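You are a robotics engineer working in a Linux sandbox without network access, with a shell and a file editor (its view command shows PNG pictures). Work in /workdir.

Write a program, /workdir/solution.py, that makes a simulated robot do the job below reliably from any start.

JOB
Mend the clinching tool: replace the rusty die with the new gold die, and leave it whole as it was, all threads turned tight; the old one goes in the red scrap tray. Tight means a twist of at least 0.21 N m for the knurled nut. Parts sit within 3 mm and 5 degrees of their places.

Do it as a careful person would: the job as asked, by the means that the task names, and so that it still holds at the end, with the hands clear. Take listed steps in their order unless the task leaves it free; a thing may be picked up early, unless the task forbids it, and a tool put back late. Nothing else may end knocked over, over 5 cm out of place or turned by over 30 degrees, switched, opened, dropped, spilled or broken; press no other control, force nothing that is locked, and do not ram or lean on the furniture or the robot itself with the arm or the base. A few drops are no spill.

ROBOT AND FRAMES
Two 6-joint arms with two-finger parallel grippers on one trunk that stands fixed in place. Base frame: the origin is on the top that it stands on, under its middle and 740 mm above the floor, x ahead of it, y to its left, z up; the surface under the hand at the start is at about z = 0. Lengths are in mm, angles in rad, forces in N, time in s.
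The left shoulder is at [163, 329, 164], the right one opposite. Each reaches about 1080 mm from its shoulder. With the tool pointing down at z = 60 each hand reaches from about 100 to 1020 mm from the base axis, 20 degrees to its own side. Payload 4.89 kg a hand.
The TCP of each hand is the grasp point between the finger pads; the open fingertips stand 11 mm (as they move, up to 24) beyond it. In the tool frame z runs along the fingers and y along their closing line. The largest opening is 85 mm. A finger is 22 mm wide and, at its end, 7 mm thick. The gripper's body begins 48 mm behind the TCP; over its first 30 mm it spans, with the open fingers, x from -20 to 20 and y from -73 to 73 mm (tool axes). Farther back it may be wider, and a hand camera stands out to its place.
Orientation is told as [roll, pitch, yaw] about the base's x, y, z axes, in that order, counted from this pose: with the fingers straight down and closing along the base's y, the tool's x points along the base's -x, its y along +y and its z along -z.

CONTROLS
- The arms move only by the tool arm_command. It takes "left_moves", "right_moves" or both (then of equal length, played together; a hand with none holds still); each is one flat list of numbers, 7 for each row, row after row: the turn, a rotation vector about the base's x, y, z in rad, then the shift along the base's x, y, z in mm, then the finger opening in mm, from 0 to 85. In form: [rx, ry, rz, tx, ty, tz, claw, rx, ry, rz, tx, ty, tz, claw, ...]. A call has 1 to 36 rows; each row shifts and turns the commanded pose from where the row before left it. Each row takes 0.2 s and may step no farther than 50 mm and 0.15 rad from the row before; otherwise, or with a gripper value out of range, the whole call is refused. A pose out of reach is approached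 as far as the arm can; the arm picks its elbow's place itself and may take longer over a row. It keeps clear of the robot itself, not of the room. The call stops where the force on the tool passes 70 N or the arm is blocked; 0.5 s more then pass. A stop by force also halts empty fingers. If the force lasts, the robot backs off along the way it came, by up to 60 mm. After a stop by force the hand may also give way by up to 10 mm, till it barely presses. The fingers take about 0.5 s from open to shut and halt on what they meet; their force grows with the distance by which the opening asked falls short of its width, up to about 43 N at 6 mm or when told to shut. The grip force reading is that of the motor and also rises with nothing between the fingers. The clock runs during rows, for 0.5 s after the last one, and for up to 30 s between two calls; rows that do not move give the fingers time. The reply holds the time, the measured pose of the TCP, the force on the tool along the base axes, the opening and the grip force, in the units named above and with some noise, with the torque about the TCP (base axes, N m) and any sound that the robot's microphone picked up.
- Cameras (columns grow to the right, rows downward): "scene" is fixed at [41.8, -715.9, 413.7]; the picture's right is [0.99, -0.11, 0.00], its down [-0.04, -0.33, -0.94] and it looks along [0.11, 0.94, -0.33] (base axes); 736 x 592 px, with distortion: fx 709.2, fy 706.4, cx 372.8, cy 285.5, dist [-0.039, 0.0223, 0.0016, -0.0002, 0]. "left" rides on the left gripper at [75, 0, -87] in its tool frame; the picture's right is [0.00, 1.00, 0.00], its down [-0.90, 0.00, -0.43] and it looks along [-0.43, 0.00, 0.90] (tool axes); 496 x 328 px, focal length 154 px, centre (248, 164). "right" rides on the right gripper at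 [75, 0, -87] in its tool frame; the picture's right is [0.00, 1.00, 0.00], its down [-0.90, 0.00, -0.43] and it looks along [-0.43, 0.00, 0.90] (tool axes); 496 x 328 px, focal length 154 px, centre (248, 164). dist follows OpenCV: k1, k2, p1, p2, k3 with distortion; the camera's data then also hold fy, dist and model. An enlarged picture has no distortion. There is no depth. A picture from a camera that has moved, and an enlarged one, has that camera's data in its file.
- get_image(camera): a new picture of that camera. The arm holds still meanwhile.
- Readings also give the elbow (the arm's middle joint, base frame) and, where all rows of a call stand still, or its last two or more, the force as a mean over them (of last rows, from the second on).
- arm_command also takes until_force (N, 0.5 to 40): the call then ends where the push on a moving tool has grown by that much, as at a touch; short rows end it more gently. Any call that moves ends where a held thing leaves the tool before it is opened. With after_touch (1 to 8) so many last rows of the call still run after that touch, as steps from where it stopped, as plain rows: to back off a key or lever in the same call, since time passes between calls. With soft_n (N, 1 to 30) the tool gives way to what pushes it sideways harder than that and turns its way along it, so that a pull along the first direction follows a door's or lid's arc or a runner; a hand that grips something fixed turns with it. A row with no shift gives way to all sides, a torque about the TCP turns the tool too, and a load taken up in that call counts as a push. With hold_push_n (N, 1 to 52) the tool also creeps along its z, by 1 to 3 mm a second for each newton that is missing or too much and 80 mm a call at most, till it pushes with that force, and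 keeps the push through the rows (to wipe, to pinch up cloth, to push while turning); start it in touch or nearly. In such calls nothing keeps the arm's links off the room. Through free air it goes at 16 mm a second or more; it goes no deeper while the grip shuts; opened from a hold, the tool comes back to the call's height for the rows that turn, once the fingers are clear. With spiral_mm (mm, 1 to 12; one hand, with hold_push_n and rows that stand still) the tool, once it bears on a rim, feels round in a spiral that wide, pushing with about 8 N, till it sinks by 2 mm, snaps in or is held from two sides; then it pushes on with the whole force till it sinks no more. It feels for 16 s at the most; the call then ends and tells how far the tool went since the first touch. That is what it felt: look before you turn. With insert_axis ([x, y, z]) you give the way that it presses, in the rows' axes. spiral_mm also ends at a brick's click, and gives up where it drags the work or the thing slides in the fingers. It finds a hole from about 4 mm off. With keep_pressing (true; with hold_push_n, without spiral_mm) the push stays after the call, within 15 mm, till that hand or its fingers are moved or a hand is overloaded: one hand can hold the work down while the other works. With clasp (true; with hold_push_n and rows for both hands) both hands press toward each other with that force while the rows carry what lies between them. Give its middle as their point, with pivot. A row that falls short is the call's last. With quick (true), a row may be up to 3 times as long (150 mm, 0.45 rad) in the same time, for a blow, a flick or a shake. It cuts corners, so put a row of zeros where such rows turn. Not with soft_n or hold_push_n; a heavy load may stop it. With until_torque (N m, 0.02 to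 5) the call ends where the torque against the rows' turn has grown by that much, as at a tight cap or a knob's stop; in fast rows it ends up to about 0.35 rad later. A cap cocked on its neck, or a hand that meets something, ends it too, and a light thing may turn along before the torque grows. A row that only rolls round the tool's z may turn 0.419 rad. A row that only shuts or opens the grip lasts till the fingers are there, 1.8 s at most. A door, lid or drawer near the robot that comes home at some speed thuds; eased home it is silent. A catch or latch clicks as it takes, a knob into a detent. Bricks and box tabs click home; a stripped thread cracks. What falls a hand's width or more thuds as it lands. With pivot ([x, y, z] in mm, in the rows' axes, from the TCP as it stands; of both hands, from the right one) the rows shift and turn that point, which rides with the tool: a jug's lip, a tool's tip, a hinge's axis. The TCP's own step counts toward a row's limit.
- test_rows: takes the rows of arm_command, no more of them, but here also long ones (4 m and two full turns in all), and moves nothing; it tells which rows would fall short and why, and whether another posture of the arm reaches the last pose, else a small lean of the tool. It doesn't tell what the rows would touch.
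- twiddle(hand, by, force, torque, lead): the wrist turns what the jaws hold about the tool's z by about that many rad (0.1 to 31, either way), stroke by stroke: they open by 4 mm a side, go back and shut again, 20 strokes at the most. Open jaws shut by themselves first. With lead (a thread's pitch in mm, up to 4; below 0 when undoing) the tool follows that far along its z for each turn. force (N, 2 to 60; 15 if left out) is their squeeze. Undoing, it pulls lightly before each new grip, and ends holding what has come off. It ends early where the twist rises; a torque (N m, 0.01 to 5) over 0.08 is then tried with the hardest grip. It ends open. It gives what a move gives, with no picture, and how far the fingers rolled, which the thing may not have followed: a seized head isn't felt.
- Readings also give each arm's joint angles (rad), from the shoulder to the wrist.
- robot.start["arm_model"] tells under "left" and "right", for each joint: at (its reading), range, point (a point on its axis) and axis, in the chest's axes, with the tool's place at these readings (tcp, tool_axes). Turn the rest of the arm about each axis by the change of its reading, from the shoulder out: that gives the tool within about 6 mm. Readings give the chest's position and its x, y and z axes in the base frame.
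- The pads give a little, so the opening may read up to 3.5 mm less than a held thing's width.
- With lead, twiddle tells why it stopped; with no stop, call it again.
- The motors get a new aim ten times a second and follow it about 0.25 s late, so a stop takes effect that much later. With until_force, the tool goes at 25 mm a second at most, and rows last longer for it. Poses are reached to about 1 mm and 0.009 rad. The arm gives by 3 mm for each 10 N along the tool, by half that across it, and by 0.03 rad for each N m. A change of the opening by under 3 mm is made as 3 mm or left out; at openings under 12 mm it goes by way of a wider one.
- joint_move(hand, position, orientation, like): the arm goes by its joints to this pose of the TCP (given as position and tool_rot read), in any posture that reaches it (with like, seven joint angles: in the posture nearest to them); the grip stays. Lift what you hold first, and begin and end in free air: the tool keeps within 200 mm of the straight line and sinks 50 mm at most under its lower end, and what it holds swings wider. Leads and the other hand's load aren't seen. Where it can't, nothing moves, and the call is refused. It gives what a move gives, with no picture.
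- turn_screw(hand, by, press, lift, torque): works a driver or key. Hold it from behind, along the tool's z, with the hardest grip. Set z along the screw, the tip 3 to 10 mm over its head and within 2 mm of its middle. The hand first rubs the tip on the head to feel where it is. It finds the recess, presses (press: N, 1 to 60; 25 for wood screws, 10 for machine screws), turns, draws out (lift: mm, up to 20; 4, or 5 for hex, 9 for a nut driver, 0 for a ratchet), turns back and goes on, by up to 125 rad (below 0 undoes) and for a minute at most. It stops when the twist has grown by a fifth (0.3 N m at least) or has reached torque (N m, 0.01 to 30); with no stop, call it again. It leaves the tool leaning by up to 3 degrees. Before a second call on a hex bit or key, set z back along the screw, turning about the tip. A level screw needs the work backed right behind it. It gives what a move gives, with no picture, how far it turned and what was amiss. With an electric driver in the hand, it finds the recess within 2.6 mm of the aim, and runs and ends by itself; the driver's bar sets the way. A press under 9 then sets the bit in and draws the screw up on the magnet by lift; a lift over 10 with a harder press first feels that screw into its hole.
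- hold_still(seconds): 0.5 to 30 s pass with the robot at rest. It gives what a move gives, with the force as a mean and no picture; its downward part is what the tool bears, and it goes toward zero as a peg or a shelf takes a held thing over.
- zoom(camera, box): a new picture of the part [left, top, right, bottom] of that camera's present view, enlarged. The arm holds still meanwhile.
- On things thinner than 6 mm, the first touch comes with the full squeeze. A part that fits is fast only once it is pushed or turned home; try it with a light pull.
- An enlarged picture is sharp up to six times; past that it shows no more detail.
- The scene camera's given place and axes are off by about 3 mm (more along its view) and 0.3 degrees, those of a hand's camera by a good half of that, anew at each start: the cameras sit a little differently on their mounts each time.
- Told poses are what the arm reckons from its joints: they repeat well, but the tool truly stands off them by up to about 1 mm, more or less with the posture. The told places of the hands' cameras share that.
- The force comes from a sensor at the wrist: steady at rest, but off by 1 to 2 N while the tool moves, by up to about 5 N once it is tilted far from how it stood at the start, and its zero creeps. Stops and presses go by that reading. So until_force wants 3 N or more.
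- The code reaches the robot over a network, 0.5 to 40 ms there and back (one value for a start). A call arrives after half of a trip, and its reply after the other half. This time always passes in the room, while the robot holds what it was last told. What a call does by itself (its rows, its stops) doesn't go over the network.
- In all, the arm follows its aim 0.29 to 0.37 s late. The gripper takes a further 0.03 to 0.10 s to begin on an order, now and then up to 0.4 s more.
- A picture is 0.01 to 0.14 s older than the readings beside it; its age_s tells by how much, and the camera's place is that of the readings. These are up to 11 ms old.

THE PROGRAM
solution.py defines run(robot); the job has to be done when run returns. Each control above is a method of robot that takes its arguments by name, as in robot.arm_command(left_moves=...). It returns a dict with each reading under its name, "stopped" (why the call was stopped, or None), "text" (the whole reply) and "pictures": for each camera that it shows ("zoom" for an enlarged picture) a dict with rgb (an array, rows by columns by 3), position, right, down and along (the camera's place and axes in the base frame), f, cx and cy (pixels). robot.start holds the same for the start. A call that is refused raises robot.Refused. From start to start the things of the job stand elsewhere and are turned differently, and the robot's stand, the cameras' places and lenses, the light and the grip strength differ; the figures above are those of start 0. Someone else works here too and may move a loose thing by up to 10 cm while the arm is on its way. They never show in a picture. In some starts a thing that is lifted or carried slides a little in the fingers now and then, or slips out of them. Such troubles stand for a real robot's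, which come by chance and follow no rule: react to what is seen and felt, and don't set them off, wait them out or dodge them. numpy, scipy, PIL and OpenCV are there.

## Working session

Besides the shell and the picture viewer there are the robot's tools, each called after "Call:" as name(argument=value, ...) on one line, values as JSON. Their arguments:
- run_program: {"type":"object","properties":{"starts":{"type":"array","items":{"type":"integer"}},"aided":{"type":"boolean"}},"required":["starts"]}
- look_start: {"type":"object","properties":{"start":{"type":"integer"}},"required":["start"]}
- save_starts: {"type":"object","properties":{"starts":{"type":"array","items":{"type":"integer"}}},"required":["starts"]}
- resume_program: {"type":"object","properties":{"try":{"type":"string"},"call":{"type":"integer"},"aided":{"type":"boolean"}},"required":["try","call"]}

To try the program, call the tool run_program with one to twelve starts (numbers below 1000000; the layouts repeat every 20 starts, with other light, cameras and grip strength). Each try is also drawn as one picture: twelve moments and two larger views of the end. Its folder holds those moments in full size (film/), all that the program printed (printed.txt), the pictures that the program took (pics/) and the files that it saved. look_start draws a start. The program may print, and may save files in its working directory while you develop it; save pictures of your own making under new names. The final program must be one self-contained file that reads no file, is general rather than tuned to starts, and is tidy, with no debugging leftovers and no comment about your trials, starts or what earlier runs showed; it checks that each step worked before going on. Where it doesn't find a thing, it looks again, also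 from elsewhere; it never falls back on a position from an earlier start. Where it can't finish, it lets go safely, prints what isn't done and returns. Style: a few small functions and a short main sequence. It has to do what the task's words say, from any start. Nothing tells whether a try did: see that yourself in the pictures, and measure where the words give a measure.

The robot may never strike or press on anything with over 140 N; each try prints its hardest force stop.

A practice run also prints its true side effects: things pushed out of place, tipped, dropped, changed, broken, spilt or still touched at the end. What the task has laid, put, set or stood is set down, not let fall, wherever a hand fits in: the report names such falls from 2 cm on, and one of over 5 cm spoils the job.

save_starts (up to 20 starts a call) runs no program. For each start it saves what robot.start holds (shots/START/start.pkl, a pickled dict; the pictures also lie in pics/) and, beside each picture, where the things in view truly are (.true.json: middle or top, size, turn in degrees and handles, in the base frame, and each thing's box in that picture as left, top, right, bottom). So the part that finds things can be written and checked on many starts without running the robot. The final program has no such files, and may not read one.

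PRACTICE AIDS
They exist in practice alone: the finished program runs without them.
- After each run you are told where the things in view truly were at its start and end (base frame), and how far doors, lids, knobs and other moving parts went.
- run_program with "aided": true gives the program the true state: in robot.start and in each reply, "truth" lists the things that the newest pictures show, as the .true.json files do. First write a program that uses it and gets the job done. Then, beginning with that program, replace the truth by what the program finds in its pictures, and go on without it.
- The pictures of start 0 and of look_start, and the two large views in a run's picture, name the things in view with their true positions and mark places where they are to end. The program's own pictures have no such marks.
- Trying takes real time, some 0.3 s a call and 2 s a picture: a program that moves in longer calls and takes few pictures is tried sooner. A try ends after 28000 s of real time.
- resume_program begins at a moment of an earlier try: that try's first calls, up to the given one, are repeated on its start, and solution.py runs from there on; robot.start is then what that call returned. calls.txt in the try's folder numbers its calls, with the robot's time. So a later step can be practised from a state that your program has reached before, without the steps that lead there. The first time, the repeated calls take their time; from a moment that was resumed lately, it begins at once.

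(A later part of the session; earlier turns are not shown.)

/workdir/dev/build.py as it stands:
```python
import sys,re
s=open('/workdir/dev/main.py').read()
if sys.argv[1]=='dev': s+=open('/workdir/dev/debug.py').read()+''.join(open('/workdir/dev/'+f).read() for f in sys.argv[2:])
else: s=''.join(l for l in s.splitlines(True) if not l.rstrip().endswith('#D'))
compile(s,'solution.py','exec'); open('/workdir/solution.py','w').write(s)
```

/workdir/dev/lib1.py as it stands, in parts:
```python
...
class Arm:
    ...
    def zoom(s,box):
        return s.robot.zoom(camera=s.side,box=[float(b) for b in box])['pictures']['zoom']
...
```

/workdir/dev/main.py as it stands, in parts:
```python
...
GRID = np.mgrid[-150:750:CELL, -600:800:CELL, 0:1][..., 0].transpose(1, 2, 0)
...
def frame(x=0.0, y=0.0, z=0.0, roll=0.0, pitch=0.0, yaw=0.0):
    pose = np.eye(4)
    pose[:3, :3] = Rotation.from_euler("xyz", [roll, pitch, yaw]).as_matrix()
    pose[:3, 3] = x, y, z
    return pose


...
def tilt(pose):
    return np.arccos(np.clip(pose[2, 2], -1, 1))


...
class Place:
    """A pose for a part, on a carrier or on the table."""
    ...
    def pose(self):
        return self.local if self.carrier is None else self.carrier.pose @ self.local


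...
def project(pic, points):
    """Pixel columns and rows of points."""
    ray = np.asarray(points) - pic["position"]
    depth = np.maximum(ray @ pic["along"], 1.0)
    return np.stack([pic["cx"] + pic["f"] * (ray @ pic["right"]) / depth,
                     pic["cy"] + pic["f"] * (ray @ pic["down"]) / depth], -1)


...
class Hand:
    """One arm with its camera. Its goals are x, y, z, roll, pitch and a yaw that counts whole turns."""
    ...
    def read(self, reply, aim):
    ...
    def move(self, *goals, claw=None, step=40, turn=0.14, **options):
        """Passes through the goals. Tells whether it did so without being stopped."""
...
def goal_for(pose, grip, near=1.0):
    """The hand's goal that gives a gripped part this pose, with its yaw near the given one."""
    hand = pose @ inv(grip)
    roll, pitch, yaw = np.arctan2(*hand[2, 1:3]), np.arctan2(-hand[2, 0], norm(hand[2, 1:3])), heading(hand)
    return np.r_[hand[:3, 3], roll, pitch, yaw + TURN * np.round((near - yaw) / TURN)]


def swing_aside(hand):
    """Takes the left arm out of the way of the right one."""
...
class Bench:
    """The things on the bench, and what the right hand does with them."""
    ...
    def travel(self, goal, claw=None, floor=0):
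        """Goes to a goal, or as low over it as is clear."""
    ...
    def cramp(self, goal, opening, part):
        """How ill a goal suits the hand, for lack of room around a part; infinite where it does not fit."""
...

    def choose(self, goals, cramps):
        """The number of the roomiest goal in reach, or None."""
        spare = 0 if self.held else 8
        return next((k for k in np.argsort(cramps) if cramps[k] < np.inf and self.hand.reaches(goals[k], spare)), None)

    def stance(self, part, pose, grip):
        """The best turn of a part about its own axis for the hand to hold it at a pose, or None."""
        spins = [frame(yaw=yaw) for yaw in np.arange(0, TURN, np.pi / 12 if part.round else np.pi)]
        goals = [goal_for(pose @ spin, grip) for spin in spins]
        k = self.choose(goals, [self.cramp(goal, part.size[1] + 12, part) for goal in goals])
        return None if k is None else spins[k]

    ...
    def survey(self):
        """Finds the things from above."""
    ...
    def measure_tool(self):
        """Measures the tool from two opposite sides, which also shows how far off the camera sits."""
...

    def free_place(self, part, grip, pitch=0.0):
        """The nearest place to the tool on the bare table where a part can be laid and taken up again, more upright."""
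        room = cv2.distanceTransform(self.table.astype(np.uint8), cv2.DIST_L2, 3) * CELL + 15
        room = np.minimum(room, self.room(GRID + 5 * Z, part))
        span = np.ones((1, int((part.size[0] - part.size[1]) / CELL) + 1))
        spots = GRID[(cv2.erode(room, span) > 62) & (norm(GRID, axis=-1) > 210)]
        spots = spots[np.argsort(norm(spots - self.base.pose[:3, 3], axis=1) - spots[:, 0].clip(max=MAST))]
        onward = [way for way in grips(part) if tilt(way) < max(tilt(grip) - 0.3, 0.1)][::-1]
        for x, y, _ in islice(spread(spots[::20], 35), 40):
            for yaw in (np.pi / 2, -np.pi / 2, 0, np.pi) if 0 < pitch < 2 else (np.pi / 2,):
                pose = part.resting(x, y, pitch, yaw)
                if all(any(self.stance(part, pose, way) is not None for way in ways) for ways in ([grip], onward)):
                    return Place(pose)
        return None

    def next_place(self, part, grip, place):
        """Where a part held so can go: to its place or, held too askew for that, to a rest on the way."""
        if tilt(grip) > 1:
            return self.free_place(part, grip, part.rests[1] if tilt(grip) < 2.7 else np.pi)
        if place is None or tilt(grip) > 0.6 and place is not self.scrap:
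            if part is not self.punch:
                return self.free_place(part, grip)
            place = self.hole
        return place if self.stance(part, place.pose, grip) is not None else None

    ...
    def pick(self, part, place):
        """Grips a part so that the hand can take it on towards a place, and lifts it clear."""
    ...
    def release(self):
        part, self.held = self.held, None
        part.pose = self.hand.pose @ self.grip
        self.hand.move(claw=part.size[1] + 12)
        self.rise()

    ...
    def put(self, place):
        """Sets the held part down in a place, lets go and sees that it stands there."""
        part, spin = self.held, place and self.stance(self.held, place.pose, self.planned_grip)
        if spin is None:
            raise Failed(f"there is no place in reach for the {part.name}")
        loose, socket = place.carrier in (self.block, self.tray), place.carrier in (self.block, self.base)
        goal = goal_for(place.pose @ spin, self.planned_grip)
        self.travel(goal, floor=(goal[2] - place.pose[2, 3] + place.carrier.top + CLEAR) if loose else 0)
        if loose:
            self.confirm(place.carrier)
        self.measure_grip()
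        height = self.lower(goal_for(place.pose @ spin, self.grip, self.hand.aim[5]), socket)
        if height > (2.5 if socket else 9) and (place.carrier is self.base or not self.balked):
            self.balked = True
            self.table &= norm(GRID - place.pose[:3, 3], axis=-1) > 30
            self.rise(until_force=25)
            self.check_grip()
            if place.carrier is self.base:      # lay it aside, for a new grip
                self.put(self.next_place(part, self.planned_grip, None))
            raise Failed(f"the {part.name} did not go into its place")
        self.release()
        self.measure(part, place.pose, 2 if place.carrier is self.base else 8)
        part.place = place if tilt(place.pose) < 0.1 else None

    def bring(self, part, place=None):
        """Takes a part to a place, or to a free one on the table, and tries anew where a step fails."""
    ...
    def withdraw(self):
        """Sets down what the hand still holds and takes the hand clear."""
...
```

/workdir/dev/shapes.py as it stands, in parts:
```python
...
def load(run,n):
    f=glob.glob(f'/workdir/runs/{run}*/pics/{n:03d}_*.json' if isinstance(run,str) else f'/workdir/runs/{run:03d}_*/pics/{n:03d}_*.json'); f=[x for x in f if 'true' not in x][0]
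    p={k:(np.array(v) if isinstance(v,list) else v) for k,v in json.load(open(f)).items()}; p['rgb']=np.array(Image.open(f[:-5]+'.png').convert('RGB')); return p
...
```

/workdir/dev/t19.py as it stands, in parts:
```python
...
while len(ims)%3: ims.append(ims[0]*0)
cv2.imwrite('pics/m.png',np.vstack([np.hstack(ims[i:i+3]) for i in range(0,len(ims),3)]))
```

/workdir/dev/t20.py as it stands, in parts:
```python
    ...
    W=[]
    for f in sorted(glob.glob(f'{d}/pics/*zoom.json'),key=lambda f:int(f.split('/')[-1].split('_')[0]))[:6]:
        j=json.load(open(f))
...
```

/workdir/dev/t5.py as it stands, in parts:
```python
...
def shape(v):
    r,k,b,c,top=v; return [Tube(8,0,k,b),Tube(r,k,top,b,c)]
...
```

Call:
run_program(starts=[200,201,202,203,204,205,206,207,208,209])

```text
start 200: the program ran to its end; ended at 635 s after 512 calls; force stops 0; side effects: none; picture: runs/033_start200/film.png
truly, at the start (base frame, mm): gold die middle [86.0, 44.0, 13.0], turned -21.0 degrees; guide bridge middle [180.0, 200.0, 53.0], turned -90.0 degrees; red spring sleeve middle [180.0, 200.0, 71.0], turned -90.0 degrees; punch middle [180.0, 200.0, 70.0], turned -90.0 degrees; knurled nut middle [180.0, 260.0, 65.0], turned -90.0 degrees; knurled nut middle [180.0, 140.0, 65.0], turned -90.0 degrees; red scrap tray top [167.0, -113.0, 4.0], turned -52.0 degrees; leaflet middle [489.0, 129.0, 133.0], turned -80.0 degrees; parts block middle [260.0, 580.0, 13.0], turned -90.0 degrees; red scrap tray middle [167.0, -113.0, 18.0], turned -52.0 degrees
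truly, at the end (base frame, mm): guide bridge middle [180.0, 200.0, 53.0], turned -90.0 degrees; red spring sleeve middle [180.0, 200.0, 71.0], turned -90.0 degrees; punch middle [180.0, 200.0, 70.0], turned -96.0 degrees; knurled nut middle [180.0, 260.0, 64.0], turned -29.0 degrees; knurled nut middle [180.0, 140.0, 64.0], turned -27.0 degrees; rusty die middle [168.0, -113.0, 17.0], turned -113.0 degrees; red scrap tray top [167.0, -113.0, 4.0], turned -52.0 degrees; leaflet middle [489.0, 129.0, 133.0], turned -80.0 degrees; red scrap tray middle [167.0, -113.0, 18.0], turned -52.0 degrees
Trying again: the gold die slipped.
The first nut is tight at 0.37 N m.
The second nut is tight at 0.41 N m.
The tool is mended.

start 201: the program ran to its end; ended at 635 s after 426 calls; force stops 0; side effects: none; picture: runs/033_start201/film.png
truly, at the start (base frame, mm): gold die middle [391.0, 78.0, 13.0], turned -149.0 degrees; guide bridge middle [280.0, 50.0, 53.0], turned -90.0 degrees; red spring sleeve middle [280.0, 50.0, 71.0], turned -90.0 degrees; punch middle [280.0, 50.0, 70.0], turned -90.0 degrees; knurled nut middle [280.0, 110.0, 65.0], turned -90.0 degrees; knurled nut middle [280.0, -10.0, 65.0], turned -90.0 degrees; red scrap tray top [332.0, -213.0, 4.0], turned -122.0 degrees; leaflet middle [589.0, -23.0, 133.0], turned -80.0 degrees; parts block middle [360.0, 430.0, 13.0], turned -90.0 degrees; red scrap tray middle [332.0, -213.0, 18.0], turned -122.0 degrees
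truly, at the end (base frame, mm): gold die middle [280.0, 50.0, 27.0], turned -149.0 degrees; guide bridge middle [281.0, 50.0, 53.0], turned -90.0 degrees; red spring sleeve middle [281.0, 50.0, 71.0], turned -90.0 degrees; punch middle [281.0, 50.0, 70.0], turned -90.0 degrees; knurled nut middle [280.0, 110.0, 64.0], turned -33.0 degrees; knurled nut middle [280.0, -10.0, 64.0], turned -34.0 degrees; rusty die middle [332.0, -214.0, 17.0], turned -63.0 degrees; red scrap tray top [332.0, -213.0, 4.0], turned -122.0 degrees; leaflet middle [589.0, -23.0, 133.0], turned -80.0 degrees; red scrap tray middle [332.0, -213.0, 18.0], turned -122.0 degrees
The first nut is tight at 0.39 N m.
The second nut is tight at 0.41 N m.
The tool is mended.

start 202: the program ran to its end; ended at 671 s after 451 calls; force stops 0; side effects: none; picture: runs/033_start202/film.png
truly, at the start (base frame, mm): gold die middle [176.0, 104.0, 13.0], turned -127.0 degrees; guide bridge middle [280.0, 50.0, 53.0], turned -90.0 degrees; red spring sleeve middle [280.0, 50.0, 71.0], turned -90.0 degrees; punch middle [280.0, 50.0, 70.0], turned -90.0 degrees; knurled nut middle [280.0, 110.0, 65.0], turned -90.0 degrees; knurled nut middle [280.0, -10.0, 65.0], turned -90.0 degrees; red scrap tray top [418.0, -339.0, 4.0], turned -53.0 degrees; red scrap tray middle [418.0, -339.0, 18.0], turned -53.0 degrees; leaflet middle [483.0, 50.0, 133.0], turned -87.0 degrees
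truly, at the end (base frame, mm): guide bridge middle [280.0, 50.0, 53.0], turned -90.0 degrees; red spring sleeve middle [279.0, 49.0, 71.0], turned -90.0 degrees; punch middle [280.0, 50.0, 70.0], turned -90.0 degrees; knurled nut middle [280.0, 110.0, 64.0], turned -31.0 degrees; knurled nut middle [280.0, -10.0, 64.0], turned -28.0 degrees; rusty die middle [419.0, -341.0, 17.0], turned -113.0 degrees; red scrap tray top [418.0, -339.0, 4.0], turned -53.0 degrees; leaflet middle [483.0, 50.0, 133.0], turned -87.0 degrees
Trying again: the bridge is not where it should be.
The first nut is tight at 0.39 N m.
The second nut is tight at 0.41 N m.
The tool is mended.

start 203: the program ran to its end; ended at 624 s after 441 calls; force stops 0; side effects: none; picture: runs/033_start203/film.png
truly, at the start (base frame, mm): gold die middle [144.0, 168.0, 13.0], turned 145.0 degrees; guide bridge middle [280.0, 100.0, 53.0], turned -90.0 degrees; red spring sleeve middle [280.0, 100.0, 71.0], turned -90.0 degrees; punch middle [280.0, 100.0, 70.0], turned -90.0 degrees; knurled nut middle [280.0, 160.0, 65.0], turned -90.0 degrees; knurled nut middle [280.0, 40.0, 65.0], turned -90.0 degrees; rusty die middle [280.0, 100.0, 27.0], turned -90.0 degrees; red scrap tray top [260.0, -182.0, 4.0], turned -97.0 degrees; leaflet middle [540.0, 63.0, 133.0], turned -104.0 degrees; parts block middle [360.0, 480.0, 13.0], turned -90.0 degrees; red scrap tray middle [260.0, -182.0, 18.0], turned -97.0 degrees
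truly, at the end (base frame, mm): gold die middle [280.0, 100.0, 27.0], turned 145.0 degrees; guide bridge middle [280.0, 100.0, 53.0], turned -90.0 degrees; red spring sleeve middle [280.0, 100.0, 71.0], turned -102.0 degrees; punch middle [280.0, 101.0, 70.0], turned -90.0 degrees; knurled nut middle [280.0, 160.0, 64.0], turned -29.0 degrees; knurled nut middle [280.0, 40.0, 64.0], turned -29.0 degrees; rusty die middle [260.0, -182.0, 17.0], turned -37.0 degrees; red scrap tray top [260.0, -182.0, 4.0], turned -97.0 degrees; leaflet middle [540.0, 63.0, 133.0], turned -104.0 degrees; red scrap tray middle [260.0, -182.0, 18.0], turned -97.0 degrees
The first nut is tight at 0.44 N m.
The second nut is tight at 0.45 N m.
Trying again: the sleeve is not where it should be.
The tool is mended.

start 204: the program ran to its end; ended at 611 s after 457 calls; force stops 0; side effects: none; picture: runs/033_start204/film.png
truly, at the start (base frame, mm): gold die middle [198.0, 280.0, 13.0], turned 21.0 degrees; guide bridge middle [280.0, 0.0, 53.0], turned -90.0 degrees; red spring sleeve middle [280.0, 0.0, 71.0], turned -90.0 degrees; punch middle [280.0, 0.0, 70.0], turned -90.0 degrees; knurled nut middle [280.0, 60.0, 65.0], turned -90.0 degrees; knurled nut middle [280.0, -60.0, 65.0], turned -90.0 degrees; red scrap tray top [285.0, -351.0, 4.0], turned -91.0 degrees; leaflet middle [575.0, -41.0, 133.0], turned -101.0 degrees
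truly, at the end (base frame, mm): guide bridge middle [280.0, 0.0, 53.0], turned -90.0 degrees; red spring sleeve middle [280.0, 0.0, 71.0], turned -90.0 degrees; punch middle [280.0, 0.0, 70.0], turned -90.0 degrees; knurled nut middle [280.0, 60.0, 64.0], turned -35.0 degrees; knurled nut middle [280.0, -60.0, 64.0], turned -27.0 degrees; rusty die middle [286.0, -351.0, 17.0], turned -75.0 degrees; red scrap tray top [285.0, -351.0, 4.0], turned -91.0 degrees; leaflet middle [575.0, -41.0, 133.0], turned -101.0 degrees; red scrap tray middle [285.0, -351.0, 18.0], turned -91.0 degrees
The first nut is tight at 0.40 N m.
The second nut is tight at 0.38 N m.
The tool is mended.

start 205: the program ran to its end; ended at 666 s after 505 calls; force stops 0; side effects: none; picture: runs/033_start205/film.png
truly, at the start (base frame, mm): gold die middle [365.0, 273.0, 13.0], turned -151.0 degrees; guide bridge middle [280.0, 150.0, 53.0], turned -90.0 degrees; red spring sleeve middle [280.0, 150.0, 71.0], turned -90.0 degrees; punch middle [280.0, 150.0, 70.0], turned -90.0 degrees; knurled nut middle [280.0, 210.0, 65.0], turned -90.0 degrees; knurled nut middle [280.0, 90.0, 65.0], turned -90.0 degrees; red scrap tray top [270.0, -239.0, 4.0], turned -82.0 degrees; leaflet middle [518.0, 129.0, 133.0], turned -89.0 degrees; parts block middle [360.0, 530.0, 13.0], turned -90.0 degrees
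truly, at the end (base frame, mm): gold die middle [280.0, 150.0, 27.0], turned -136.0 degrees; guide bridge middle [280.0, 149.0, 53.0], turned -90.0 degrees; red spring sleeve middle [280.0, 150.0, 71.0], turned -90.0 degrees; punch middle [280.0, 149.0, 70.0], turned 81.0 degrees; knurled nut middle [280.0, 210.0, 64.0], turned -31.0 degrees; knurled nut middle [280.0, 90.0, 64.0], turned -31.0 degrees; rusty die middle [271.0, -239.0, 17.0], turned -143.0 degrees; red scrap tray top [270.0, -239.0, 4.0], turned -82.0 degrees; leaflet middle [518.0, 129.0, 133.0], turned -89.0 degrees
The first nut is tight at 0.38 N m.
The second nut is tight at 0.36 N m.
Trying again: the punch slipped.
The tool is mended.

start 206: the program ran to its end; ended at 599 s after 475 calls; force stops 0; side effects: none; picture: runs/033_start206/film.png
truly, at the start (base frame, mm): gold die middle [421.0, 174.0, 13.0], turned -71.0 degrees; guide bridge middle [280.0, 150.0, 53.0], turned -90.0 degrees; red spring sleeve middle [280.0, 150.0, 71.0], turned -90.0 degrees; punch middle [280.0, 150.0, 70.0], turned -90.0 degrees; knurled nut middle [280.0, 210.0, 65.0], turned -90.0 degrees; knurled nut middle [280.0, 90.0, 65.0], turned -90.0 degrees; red scrap tray top [297.0, -169.0, 4.0], turned -103.0 degrees; leaflet middle [570.0, 28.0, 133.0], turned -87.0 degrees; parts block middle [360.0, 530.0, 13.0], turned -90.0 degrees; red scrap tray middle [297.0, -169.0, 18.0], turned -103.0 degrees
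truly, at the end (base frame, mm): gold die middle [280.0, 150.0, 27.0], turned -26.0 degrees; guide bridge middle [280.0, 150.0, 53.0], turned -90.0 degrees; red spring sleeve middle [280.0, 150.0, 71.0], turned -90.0 degrees; punch middle [280.0, 150.0, 70.0], turned -90.0 degrees; knurled nut middle [280.0, 210.0, 64.0], turned -26.0 degrees; knurled nut middle [280.0, 90.0, 64.0], turned -33.0 degrees; rusty die middle [297.0, -168.0, 17.0], turned -42.0 degrees; leaflet middle [570.0, 28.0, 133.0], turned -87.0 degrees; red scrap tray middle [297.0, -169.0, 18.0], turned -103.0 degrees
The first nut is tight at 0.38 N m.
The second nut is tight at 0.37 N m.
The tool is mended.

start 207: the program ran to its end; ended at 606 s after 478 calls; force stops 0; side effects: none; picture: runs/033_start207/film.png
truly, at the start (base frame, mm): gold die middle [308.0, 302.0, 13.0], turned -117.0 degrees; guide bridge middle [230.0, 150.0, 53.0], turned -90.0 degrees; red spring sleeve middle [230.0, 150.0, 71.0], turned -90.0 degrees; punch middle [230.0, 150.0, 70.0], turned -90.0 degrees; knurled nut middle [230.0, 210.0, 65.0], turned -90.0 degrees; knurled nut middle [230.0, 90.0, 65.0], turned -90.0 degrees; red scrap tray top [329.0, -191.0, 4.0], turned -81.0 degrees; leaflet middle [530.0, 225.0, 133.0], turned -78.0 degrees; parts block middle [310.0, 530.0, 13.0], turned -90.0 degrees; red scrap tray middle [329.0, -191.0, 18.0], turned -81.0 degrees
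truly, at the end (base frame, mm): gold die middle [230.0, 150.0, 27.0], turned -117.0 degrees; guide bridge middle [230.0, 150.0, 53.0], turned -90.0 degrees; red spring sleeve middle [230.0, 150.0, 71.0], turned -89.0 degrees; punch middle [230.0, 151.0, 70.0], turned -90.0 degrees; knurled nut middle [230.0, 210.0, 64.0], turned -29.0 degrees; knurled nut middle [230.0, 90.0, 64.0], turned -31.0 degrees; rusty die middle [331.0, -192.0, 17.0], turned -141.0 degrees; red scrap tray top [330.0, -191.0, 4.0], turned -81.0 degrees; leaflet middle [530.0, 225.0, 133.0], turned -78.0 degrees; red scrap tray middle [330.0, -191.0, 18.0], turned -81.0 degrees
The first nut is tight at 0.41 N m.
The second nut is tight at 0.38 N m.
The tool is mended.

start 208: the program ran to its end; ended at 604 s after 419 calls; force stops 0; side effects: none; picture: runs/033_start208/film.png
truly, at the start (base frame, mm): gold die middle [219.0, 259.0, 13.0], turned 77.0 degrees; guide bridge middle [280.0, 100.0, 53.0], turned -90.0 degrees; red spring sleeve middle [280.0, 100.0, 71.0], turned -90.0 degrees; punch middle [280.0, 100.0, 70.0], turned -90.0 degrees; knurled nut middle [280.0, 160.0, 65.0], turned -90.0 degrees; knurled nut middle [280.0, 40.0, 65.0], turned -90.0 degrees; red scrap tray top [276.0, -143.0, 4.0], turned -53.0 degrees; leaflet middle [561.0, 209.0, 133.0], turned -78.0 degrees; red scrap tray middle [276.0, -143.0, 18.0], turned -53.0 degrees; parts block middle [360.0, 480.0, 13.0], turned -90.0 degrees
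truly, at the end (base frame, mm): guide bridge middle [280.0, 99.0, 53.0], turned -90.0 degrees; red spring sleeve middle [280.0, 100.0, 71.0], turned -90.0 degrees; punch middle [280.0, 100.0, 70.0], turned -90.0 degrees; knurled nut middle [280.0, 160.0, 64.0], turned -28.0 degrees; knurled nut middle [280.0, 40.0, 64.0], turned -30.0 degrees; rusty die middle [276.0, -143.0, 17.0], turned -113.0 degrees; red scrap tray top [276.0, -143.0, 4.0], turned -53.0 degrees; leaflet middle [561.0, 209.0, 133.0], turned -78.0 degrees; red scrap tray middle [276.0, -143.0, 18.0], turned -53.0 degrees
The first nut is tight at 0.40 N m.
The second nut is tight at 0.38 N m.
The tool is mended.

start 209: the program ran to its end; ended at 621 s after 476 calls; force stops 0; side effects: none; picture: runs/033_start209/film.png
truly, at the start (base frame, mm): guide bridge middle [230.0, 100.0, 53.0], turned -90.0 degrees; red spring sleeve middle [230.0, 100.0, 71.0], turned -90.0 degrees; punch middle [230.0, 100.0, 70.0], turned -90.0 degrees; knurled nut middle [230.0, 160.0, 65.0], turned -90.0 degrees; knurled nut middle [230.0, 40.0, 65.0], turned -90.0 degrees; red scrap tray top [171.0, -257.0, 4.0], turned -58.0 degrees; leaflet middle [454.0, 65.0, 133.0], turned -85.0 degrees; parts block middle [310.0, 480.0, 13.0], turned -90.0 degrees
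truly, at the end (base frame, mm): guide bridge middle [230.0, 100.0, 53.0], turned -90.0 degrees; red spring sleeve middle [229.0, 100.0, 71.0], turned -90.0 degrees; punch middle [230.0, 100.0, 70.0], turned -90.0 degrees; knurled nut middle [230.0, 160.0, 64.0], turned -26.0 degrees; knurled nut middle [230.0, 40.0, 64.0], turned -31.0 degrees; rusty die middle [169.0, -259.0, 17.0], turned 1.0 degrees; red scrap tray top [171.0, -257.0, 4.0], turned -58.0 degrees; leaflet middle [454.0, 65.0, 133.0], turned -85.0 degrees; red scrap tray middle [171.0, -257.0, 18.0], turned -58.0 degrees
The first nut is tight at 0.36 N m.
The second nut is tight at 0.42 N m.
The tool is mended.
```

```bash
cd /workdir && cat > dev/t23.py <<'E'
# for each run: the close picture of the tool just after the die went in, and the last close picture
import json,sys,glob,cv2,numpy as np
T={0:(180,200),1:(280,50),2:(280,50),3:(280,100),4:(280,0),5:(280,150),6:(280,150),7:(230,150),8:(280,100),9:(230,100),10:(180,100),11:(230,100),12:(180,150),13:(180,0),14:(280,0),15:(230,100),16:(180,150),17:(280,100),18:(280,0),19:(180,0)}
A,B=[],[]
for d in sorted(glob.glob(f'runs/{sys.argv[1]}_start*')):
    s=int(d.split('start')[1]); c=np.r_[T[s%20],35]; best=last=None
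    for f in sorted(glob.glob(d+'/pics/*zoom.json'),key=lambda f:int(f.split('/')[-1].split('_')[0])):
        j=json.load(open(f)); im=cv2.imread(f[:-4]+'png'); r=c-j['position']; z=r@j['along']
        u,v=j['cx']+j['f']*(r@j['right'])/z, j['cy']+j['f']*(r@j['down'])/z; h,w=im.shape[:2]
        last=im
        if abs(u-w/2)<.08*w and abs(v-h/2)<.12*h and j['f']>400:
            b,g,rr=im[int(v)-40:int(v)+40,int(u)-40:int(u)+40].reshape(-1,3).mean(0)
            if g>1.35*b and g>.6*rr: best=im
    for L,im in ((A,best),(B,last)):
        im=cv2.resize(im if im is not None else last*0,(270,180)); cv2.putText(im,str(s),(4,18),0,.6,(0,255,255),2); L.append(im)
rows=[]
for i in range(0,len(A),5): rows+=[np.hstack(A[i:i+5]),np.hstack(B[i:i+5])]
cv2.imwrite('pics/m.png',np.vstack(rows))
E
python3 dev/t23.py 033
```

```text
(no output)
```

View /workdir/pics/m.png

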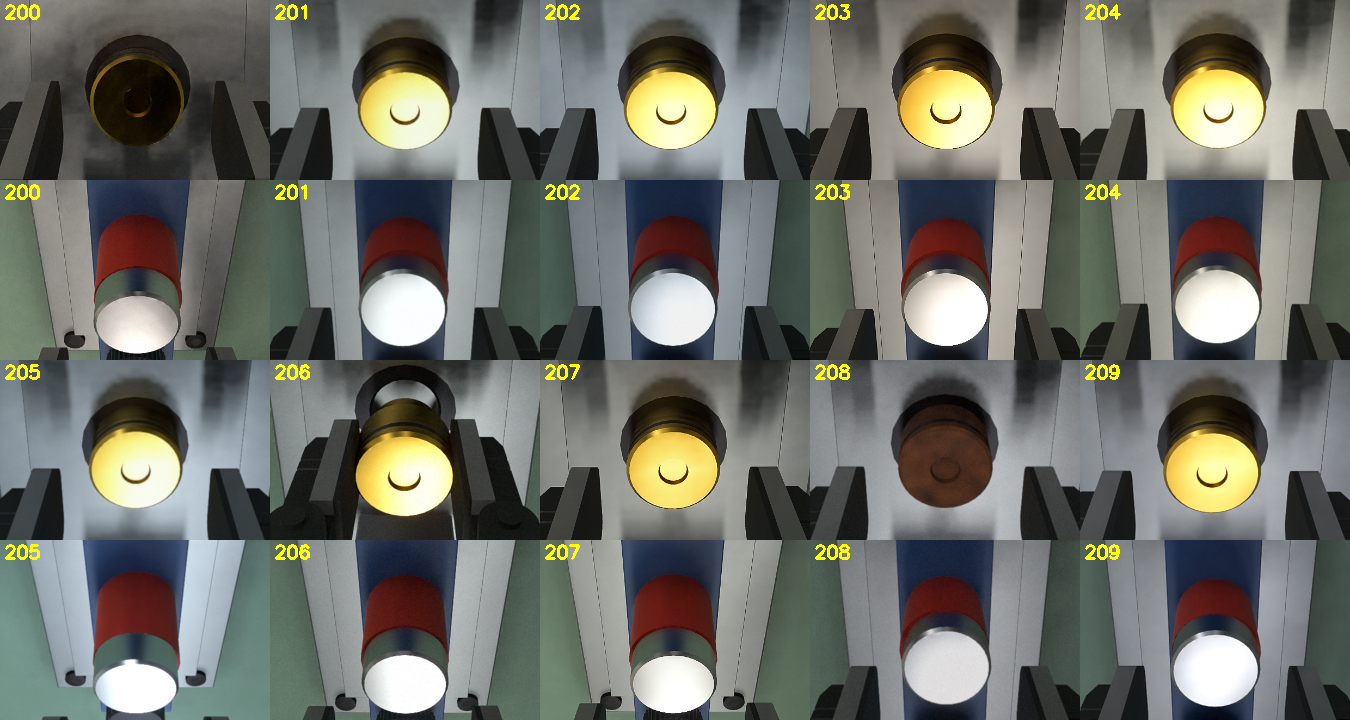

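Call:
run_program(starts=[210,211,212,213,214,215,216,217,218,219])

```text
start 210: the program ran to its end; ended at 652 s after 474 calls; force stops 0; side effects: none; picture: runs/034_start210/film.png
truly, at the start (base frame, mm): guide bridge middle [180.0, 100.0, 53.0], turned -90.0 degrees; red spring sleeve middle [180.0, 100.0, 71.0], turned -90.0 degrees; punch middle [180.0, 100.0, 70.0], turned -90.0 degrees; knurled nut middle [180.0, 160.0, 65.0], turned -90.0 degrees; knurled nut middle [180.0, 40.0, 65.0], turned -90.0 degrees; red scrap tray top [218.0, -243.0, 4.0], turned -80.0 degrees; red scrap tray middle [218.0, -243.0, 18.0], turned -80.0 degrees; parts block middle [260.0, 480.0, 13.0], turned -90.0 degrees
truly, at the end (base frame, mm): guide bridge middle [180.0, 100.0, 53.0], turned -90.0 degrees; red spring sleeve middle [180.0, 100.0, 71.0], turned -90.0 degrees; punch middle [180.0, 100.0, 70.0], turned -89.0 degrees; knurled nut middle [180.0, 160.0, 64.0], turned -30.0 degrees; knurled nut middle [180.0, 40.0, 64.0], turned -33.0 degrees; rusty die middle [219.0, -242.0, 17.0], turned -64.0 degrees; red scrap tray top [218.0, -243.0, 4.0], turned -80.0 degrees; leaflet middle [375.0, 109.0, 133.0], turned -88.0 degrees; red scrap tray middle [218.0, -243.0, 18.0], turned -80.0 degrees
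The first nut is tight at 0.41 N m.
The second nut is tight at 0.38 N m.
The tool is mended.

start 211: the program ran to its end; ended at 1196 s after 1357 calls; force stops 0; side effects: none; picture: runs/034_start211/film.png
truly, at the start (base frame, mm): gold die middle [144.0, 238.0, 13.0], turned -143.0 degrees; guide bridge middle [230.0, 100.0, 53.0], turned -90.0 degrees; red spring sleeve middle [230.0, 100.0, 71.0], turned -90.0 degrees; punch middle [230.0, 100.0, 70.0], turned -90.0 degrees; knurled nut middle [230.0, 160.0, 65.0], turned -90.0 degrees; knurled nut middle [230.0, 40.0, 65.0], turned -90.0 degrees; red scrap tray top [297.0, -301.0, 4.0], turned -77.0 degrees; leaflet middle [433.0, 108.0, 133.0], turned -81.0 degrees; parts block middle [310.0, 480.0, 13.0], turned -90.0 degrees
truly, at the end (base frame, mm): guide bridge middle [230.0, 100.0, 53.0], turned -90.0 degrees; red spring sleeve middle [230.0, 100.0, 71.0], turned -90.0 degrees; punch middle [117.0, 178.0, 10.0], turned 168.0 degrees; knurled nut middle [230.0, 160.0, 64.0], turned -45.0 degrees; knurled nut middle [230.0, 40.0, 64.0], turned -36.0 degrees; leaflet middle [433.0, 108.0, 133.0], turned -81.0 degrees; parts block middle [310.0, 480.0, 13.0], turned -90.0 degrees
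The first nut is tight at 0.36 N m.
The second nut is tight at 0.42 N m.
Trying again: the punch slipped.
Stopped: the punch slipped. Not done: put in the punch

start 212: the program ran to its end; ended at 636 s after 484 calls; force stops 0; side effects: none; picture: runs/034_start212/film.png
truly, at the start (base frame, mm): gold die middle [262.0, 165.0, 13.0], turned -153.0 degrees; guide bridge middle [180.0, 150.0, 53.0], turned -90.0 degrees; red spring sleeve middle [180.0, 150.0, 71.0], turned -90.0 degrees; punch middle [180.0, 150.0, 70.0], turned -90.0 degrees; knurled nut middle [180.0, 210.0, 65.0], turned -90.0 degrees; knurled nut middle [180.0, 90.0, 65.0], turned -90.0 degrees; red scrap tray top [191.0, -267.0, 4.0], turned -81.0 degrees; leaflet middle [487.0, 115.0, 133.0], turned -86.0 degrees; parts block middle [260.0, 530.0, 13.0], turned -90.0 degrees
truly, at the end (base frame, mm): gold die middle [180.0, 150.0, 27.0], turned -169.0 degrees; guide bridge middle [180.0, 151.0, 53.0], turned -90.0 degrees; red spring sleeve middle [180.0, 150.0, 71.0], turned -90.0 degrees; punch middle [180.0, 151.0, 70.0], turned -90.0 degrees; knurled nut middle [180.0, 210.0, 64.0], turned -30.0 degrees; knurled nut middle [180.0, 90.0, 64.0], turned -32.0 degrees; leaflet middle [487.0, 115.0, 133.0], turned -86.0 degrees
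The first nut is tight at 0.36 N m.
The second nut is tight at 0.37 N m.
The tool is mended.

start 213: the program ran to its end; ended at 638 s after 459 calls; force stops 0; side effects: none; picture: runs/034_start213/film.png
truly, at the start (base frame, mm): guide bridge middle [180.0, 0.0, 53.0], turned -90.0 degrees; red spring sleeve middle [180.0, 0.0, 71.0], turned -90.0 degrees; punch middle [180.0, 0.0, 70.0], turned -90.0 degrees; knurled nut middle [180.0, 60.0, 65.0], turned -90.0 degrees; knurled nut middle [180.0, -60.0, 65.0], turned -90.0 degrees; red scrap tray top [283.0, -321.0, 4.0], turned -64.0 degrees; leaflet middle [457.0, 64.0, 133.0], turned -77.0 degrees; red scrap tray middle [283.0, -321.0, 18.0], turned -64.0 degrees
truly, at the end (base frame, mm): guide bridge middle [180.0, 0.0, 53.0], turned -90.0 degrees; red spring sleeve middle [180.0, 0.0, 71.0], turned -90.0 degrees; punch middle [180.0, 0.0, 70.0], turned -86.0 degrees; knurled nut middle [180.0, 60.0, 64.0], turned -27.0 degrees; knurled nut middle [180.0, -60.0, 64.0], turned -27.0 degrees; rusty die middle [281.0, -319.0, 17.0], turned -94.0 degrees; red scrap tray top [283.0, -321.0, 4.0], turned -64.0 degrees; leaflet middle [457.0, 64.0, 133.0], turned -77.0 degrees; red scrap tray middle [283.0, -321.0, 18.0], turned -64.0 degrees
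The first nut is tight at 0.42 N m.
The second nut is tight at 0.40 N m.
The tool is mended.

start 214: the program ran to its end; ended at 650 s after 477 calls; force stops 0; side effects: none; picture: runs/034_start214/film.png
truly, at the start (base frame, mm): gold die middle [289.0, 242.0, 13.0], turned -129.0 degrees; guide bridge middle [280.0, 0.0, 53.0], turned -90.0 degrees; red spring sleeve middle [280.0, 0.0, 71.0], turned -90.0 degrees; punch middle [280.0, 0.0, 70.0], turned -90.0 degrees; knurled nut middle [280.0, 60.0, 65.0], turned -90.0 degrees; knurled nut middle [280.0, -60.0, 65.0], turned -90.0 degrees; rusty die middle [280.0, 0.0, 27.0], turned -90.0 degrees; leaflet middle [538.0, -137.0, 133.0], turned -91.0 degrees; parts block middle [360.0, 380.0, 13.0], turned -90.0 degrees
truly, at the end (base frame, mm): gold die middle [280.0, 0.0, 27.0], turned -129.0 degrees; guide bridge middle [280.0, 0.0, 53.0], turned -90.0 degrees; red spring sleeve middle [280.0, 0.0, 71.0], turned -89.0 degrees; punch middle [280.0, 0.0, 70.0], turned -89.0 degrees; knurled nut middle [280.0, 60.0, 64.0], turned -27.0 degrees; knurled nut middle [280.0, -60.0, 64.0], turned -22.0 degrees; rusty die middle [233.0, -294.0, 17.0], turned -7.0 degrees; leaflet middle [538.0, -137.0, 133.0], turned -91.0 degrees; red scrap tray middle [232.0, -296.0, 18.0], turned -51.0 degrees
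The first nut is tight at 0.38 N m.
The second nut is tight at 0.38 N m.
The tool is mended.

start 215: the program ran to its end; ended at 637 s after 473 calls; force stops 0; side effects: none; picture: runs/034_start215/film.png
truly, at the start (base frame, mm): gold die middle [109.0, 105.0, 13.0], turned 163.0 degrees; guide bridge middle [230.0, 100.0, 53.0], turned -90.0 degrees; red spring sleeve middle [230.0, 100.0, 71.0], turned -90.0 degrees; punch middle [230.0, 100.0, 70.0], turned -90.0 degrees; knurled nut middle [230.0, 160.0, 65.0], turned -90.0 degrees; knurled nut middle [230.0, 40.0, 65.0], turned -90.0 degrees; red scrap tray top [178.0, -250.0, 4.0], turned -74.0 degrees; leaflet middle [439.0, 134.0, 133.0], turned -84.0 degrees; parts block middle [310.0, 480.0, 13.0], turned -90.0 degrees
truly, at the end (base frame, mm): guide bridge middle [230.0, 100.0, 53.0], turned -90.0 degrees; red spring sleeve middle [230.0, 100.0, 71.0], turned -91.0 degrees; punch middle [230.0, 100.0, 70.0], turned -90.0 degrees; knurled nut middle [230.0, 160.0, 64.0], turned -29.0 degrees; knurled nut middle [230.0, 40.0, 64.0], turned -30.0 degrees; rusty die middle [177.0, -251.0, 17.0], turned -30.0 degrees; red scrap tray top [178.0, -250.0, 4.0], turned -74.0 degrees; leaflet middle [439.0, 134.0, 133.0], turned -84.0 degrees; red scrap tray middle [178.0, -250.0, 18.0], turned -74.0 degrees
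The first nut is tight at 0.38 N m.
The second nut is tight at 0.39 N m.
The tool is mended.

start 216: the program ran to its end; ended at 627 s after 475 calls; force stops 0; side effects: none; picture: runs/034_start216/film.png
truly, at the start (base frame, mm): gold die middle [222.0, 324.0, 13.0], turned 35.0 degrees; guide bridge middle [180.0, 150.0, 53.0], turned -90.0 degrees; red spring sleeve middle [180.0, 150.0, 71.0], turned -90.0 degrees; punch middle [180.0, 150.0, 70.0], turned -90.0 degrees; knurled nut middle [180.0, 210.0, 65.0], turned -90.0 degrees; knurled nut middle [180.0, 90.0, 65.0], turned -90.0 degrees; rusty die middle [180.0, 150.0, 27.0], turned -90.0 degrees; red scrap tray top [240.0, -129.0, 4.0], turned -95.0 degrees; leaflet middle [468.0, 184.0, 133.0], turned -102.0 degrees; parts block middle [260.0, 530.0, 13.0], turned -90.0 degrees; red scrap tray middle [240.0, -129.0, 18.0], turned -95.0 degrees
truly, at the end (base frame, mm): gold die middle [180.0, 150.0, 27.0], turned 35.0 degrees; guide bridge middle [180.0, 150.0, 53.0], turned -90.0 degrees; red spring sleeve middle [180.0, 150.0, 71.0], turned -90.0 degrees; punch middle [180.0, 150.0, 70.0], turned -90.0 degrees; knurled nut middle [180.0, 210.0, 64.0], turned -13.0 degrees; knurled nut middle [180.0, 90.0, 64.0], turned -30.0 degrees; rusty die middle [241.0, -129.0, 17.0], turned -34.0 degrees; red scrap tray top [241.0, -129.0, 4.0], turned -95.0 degrees; leaflet middle [468.0, 184.0, 133.0], turned -102.0 degrees; red scrap tray middle [241.0, -129.0, 18.0], turned -95.0 degrees
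The first nut is tight at 0.42 N m.
The second nut is tight at 0.41 N m.
The tool is mended.

start 217: the program ran to its end; ended at 594 s after 425 calls; force stops 0; side effects: none; picture: runs/034_start217/film.png
truly, at the start (base frame, mm): guide bridge middle [280.0, 100.0, 53.0], turned -90.0 degrees; red spring sleeve middle [280.0, 100.0, 71.0], turned -90.0 degrees; punch middle [280.0, 100.0, 70.0], turned -90.0 degrees; knurled nut middle [280.0, 160.0, 65.0], turned -90.0 degrees; red scrap tray top [267.0, -270.0, 4.0], turned -114.0 degrees; leaflet middle [580.0, -11.0, 133.0], turned -95.0 degrees; parts block middle [360.0, 480.0, 13.0], turned -90.0 degrees
truly, at the end (base frame, mm): guide bridge middle [280.0, 100.0, 53.0], turned -90.0 degrees; red spring sleeve middle [280.0, 100.0, 71.0], turned -90.0 degrees; punch middle [280.0, 100.0, 70.0], turned -90.0 degrees; knurled nut middle [280.0, 160.0, 64.0], turned -28.0 degrees; knurled nut middle [280.0, 40.0, 64.0], turned -28.0 degrees; rusty die middle [265.0, -270.0, 17.0], turned -52.0 degrees; red scrap tray top [267.0, -270.0, 4.0], turned -114.0 degrees; leaflet middle [580.0, -11.0, 133.0], turned -95.0 degrees; red scrap tray middle [267.0, -270.0, 18.0], turned -114.0 degrees
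The first nut is tight at 0.39 N m.
The second nut is tight at 0.38 N m.
The tool is mended.

start 218: the program ran to its end; ended at 625 s after 426 calls; force stops 0; side effects: none; picture: runs/034_start218/film.png
truly, at the start (base frame, mm): guide bridge middle [280.0, 0.0, 53.0], turned -90.0 degrees; red spring sleeve middle [280.0, 0.0, 71.0], turned -90.0 degrees; punch middle [280.0, 0.0, 70.0], turned -90.0 degrees; knurled nut middle [280.0, 60.0, 65.0], turned -90.0 degrees; knurled nut middle [280.0, -60.0, 65.0], turned -90.0 degrees; rusty die middle [280.0, 0.0, 27.0], turned -90.0 degrees; red scrap tray top [332.0, -264.0, 4.0], turned -123.0 degrees; leaflet middle [568.0, -106.0, 133.0], turned -86.0 degrees; red scrap tray middle [332.0, -264.0, 18.0], turned -123.0 degrees; parts block middle [360.0, 380.0, 13.0], turned -90.0 degrees
truly, at the end (base frame, mm): gold die middle [280.0, 0.0, 27.0], turned 32.0 degrees; guide bridge middle [281.0, 0.0, 53.0], turned -90.0 degrees; red spring sleeve middle [280.0, 0.0, 71.0], turned -90.0 degrees; punch middle [280.0, 0.0, 70.0], turned -90.0 degrees; knurled nut middle [280.0, 60.0, 64.0], turned -29.0 degrees; knurled nut middle [280.0, -60.0, 64.0], turned -23.0 degrees; rusty die middle [331.0, -264.0, 17.0], turned -63.0 degrees; red scrap tray top [332.0, -264.0, 4.0], turned -123.0 degrees; leaflet middle [568.0, -106.0, 133.0], turned -86.0 degrees; red scrap tray middle [332.0, -264.0, 18.0], turned -123.0 degrees
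The first nut is tight at 0.38 N m.
The second nut is tight at 0.36 N m.
The tool is mended.

start 219: the program ran to its end; ended at 673 s after 429 calls; force stops 0; side effects: none; picture: runs/034_start219/film.png
truly, at the start (base frame, mm): gold die middle [192.0, 170.0, 13.0], turned -16.0 degrees; guide bridge middle [180.0, 0.0, 53.0], turned -90.0 degrees; red spring sleeve middle [180.0, 0.0, 71.0], turned -90.0 degrees; punch middle [180.0, 0.0, 70.0], turned -90.0 degrees; knurled nut middle [180.0, 60.0, 65.0], turned -90.0 degrees; knurled nut middle [180.0, -60.0, 65.0], turned -90.0 degrees; red scrap tray top [378.0, -346.0, 4.0], turned -105.0 degrees; leaflet middle [399.0, 40.0, 133.0], turned -98.0 degrees; red scrap tray middle [378.0, -346.0, 18.0], turned -105.0 degrees
truly, at the end (base frame, mm): guide bridge middle [181.0, -1.0, 53.0], turned -90.0 degrees; red spring sleeve middle [181.0, 0.0, 71.0], turned -90.0 degrees; punch middle [181.0, 0.0, 70.0], turned -88.0 degrees; knurled nut middle [180.0, 60.0, 64.0], turned -31.0 degrees; knurled nut middle [180.0, -60.0, 64.0], turned -31.0 degrees; rusty die middle [379.0, -348.0, 17.0], turned -43.0 degrees; red scrap tray top [378.0, -346.0, 4.0], turned -105.0 degrees; leaflet middle [399.0, 40.0, 133.0], turned -98.0 degrees
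The first nut is tight at 0.43 N m.
The second nut is tight at 0.36 N m.
The tool is mended.
```

```bash
cd /workdir && python3 - <<'E'
import json,glob,cv2,numpy as np
d='runs/034_start211'
calls=[l.split() for l in open(d+'/calls.txt') if l.split()[-1]=='zoom']
fs=sorted(glob.glob(d+'/pics/*zoom.json'),key=lambda f:int(f.split('/')[-1].split('_')[0]))
A=[]
for c,f in zip(calls,fs):
    if float(c[1])>585 and len(A)<20:
        j=json.load(open(f)); im=cv2.resize(cv2.imread(f[:-4]+'png'),(270,180)); cv2.putText(im,f"#{c[0]} {c[1]}s {[round(v) for v in j['position']]}",(4,14),0,.42,(0,255,255),1); A.append(im)
cv2.imwrite('pics/m.png',np.vstack([np.hstack(A[i:i+5]) for i in range(0,20,5)]))
E
```

```text
(no output)
```

View /workdir/pics/m.png

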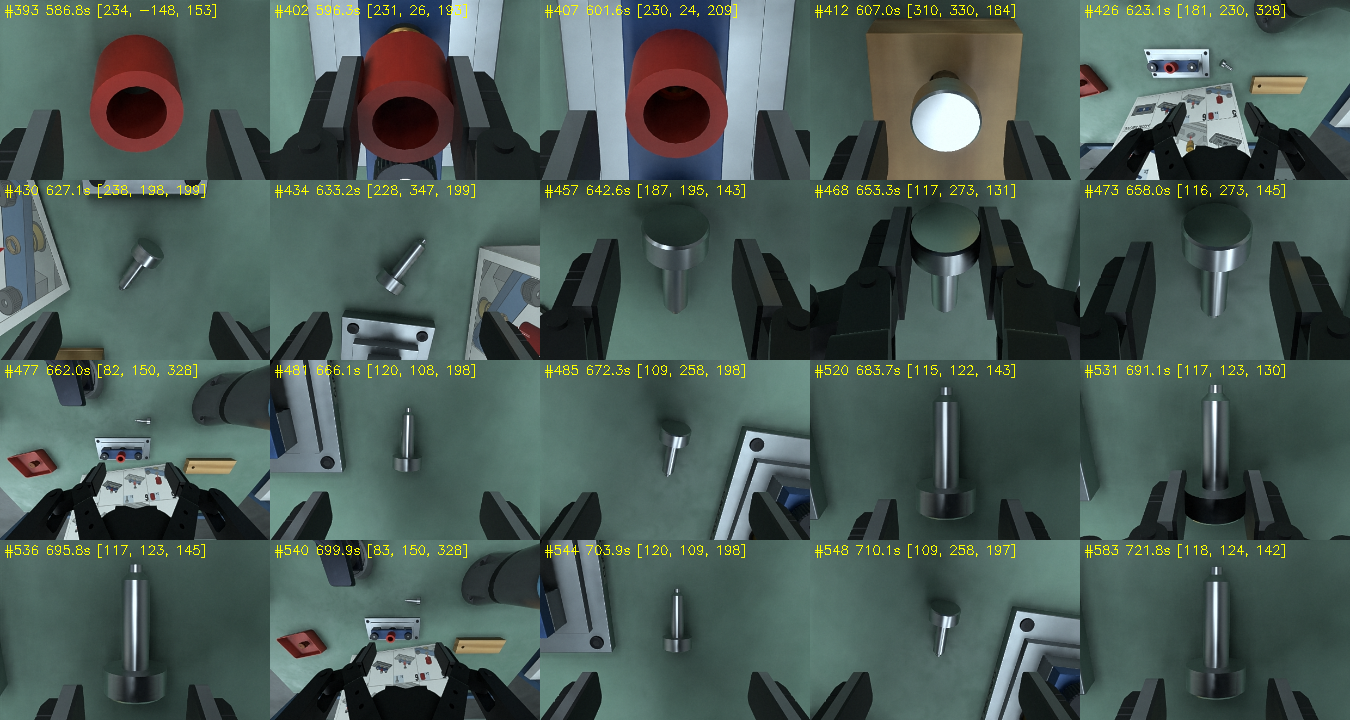

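```bash
cd /workdir && cp dev/main.py dev/main_v8.py && python3 - <<'E'
s=open('dev/main.py').read()
def rep(a,b):
    global s
    assert s.count(a)==1,(s.count(a),a)
    s=s.replace(a,b)
rep('''    def choose(self, goals, cramps):
        """The number of the roomiest goal in reach, or None."""
        spare = 0 if self.held else 8
''','''    def choose(self, goals, cramps, spare=8):
        """The number of the roomiest goal in reach, or None."""
''')
rep('''        k = self.choose(goals, [self.cramp(goal, part.size[1] + 12, part) for goal in goals])
''','''        spare = 0 if self.held and grip is self.planned_grip else 8
        k = self.choose(goals, [self.cramp(goal, part.size[1] + 12, part) for goal in goals], spare)
''')
rep('''    def free_place(self, part, grip, pitch=0.0):
        """The nearest place to the tool on the bare table where a part can be laid and taken up again, more upright."""
''','''    def free_place(self, part, grip, place, pitch=0.0):
        """The nearest rest to the tool on the bare table from which a part can go on, more upright, to its place."""
''')
rep('''                if all(any(self.stance(part, pose, way) is not None for way in ways) for ways in ([grip], onward)):
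                    return Place(pose)
''','''                ways = (way for way in onward if self.stance(part, pose, way) is not None)
                if self.stance(part, pose, grip) is not None:
                    if any(pitch == 0 or self.next_place(part, way, place) for way in ways):
                        return Place(pose)
''')
rep("return self.free_place(part, grip, part.rests[1] if","return self.free_place(part, grip, place, part.rests[1] if")
rep("return self.free_place(part, grip)\n","return self.free_place(part, grip, place)\n")
rep('''            self.balked = True
            self.table &= norm(GRID - place.pose[:3, 3], axis=-1) > 30
''','''            self.balked = True
            self.shun(place)
''')
rep('''        part.place = place if tilt(place.pose) < 0.1 else None
''','''        if tilt(place.pose) < 0.1:
            part.place = place
        else:                                   # it may roll, so it is looked for anew
            self.shun(place)
''')
rep('''    def next_place(self''','''    def shun(self, place):
        """Keeps a spot of the table from being chosen again."""
        self.table &= norm(GRID - place.pose[:3, 3], axis=-1) > 30

    def next_place(self''')
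open('dev/main.py','w').write(s)
E
grep -n "part.place = \|part.place, \|, part.place" dev/main.py | cut -c1-150
cat > dev/x_topple.py <<'E'

def _run(robot):
    b = Bench(robot)
    swing_aside(Hand(robot, "left")); b.survey(); b.measure_tool()
    b.pick(b.punch, b.hole)
    p = b.base.pose[:3, 3] + [0, 178, 0]
    if norm(p - b.new_die.pose[:3, 3]) < 80: p = b.base.pose[:3, 3] + [0, -178, 0]
    g = goal_for(frame(*p, yaw=np.pi / 2) @ frame(z=4, pitch=-0.25), b.planned_grip)
    b.travel(g); b.hand.move(g, step=5, until_force=4); b.release()
    b.bring(b.punch, b.hole if _TO_HOLE else b.homes[b.punch])
    print('ok')
    b.withdraw()
_TO_HOLE = False
E
python3 dev/build.py dev x_topple.py
```

```text
675:            part.place = home
705:            part.place = None
814:                part.pose, part.place = place.pose, place
824:        part.place = self.scrap if in_tray and part is self.old_die else Place(pose)
861:        loose, part.place = part.place.carrier is None, None
902:        self.held, self.grip, self.planned_grip, self.balked, part.place = part, grip.copy(), grip, False, None
915:            part.place = self.homes[part]
969:            part.place = place
```

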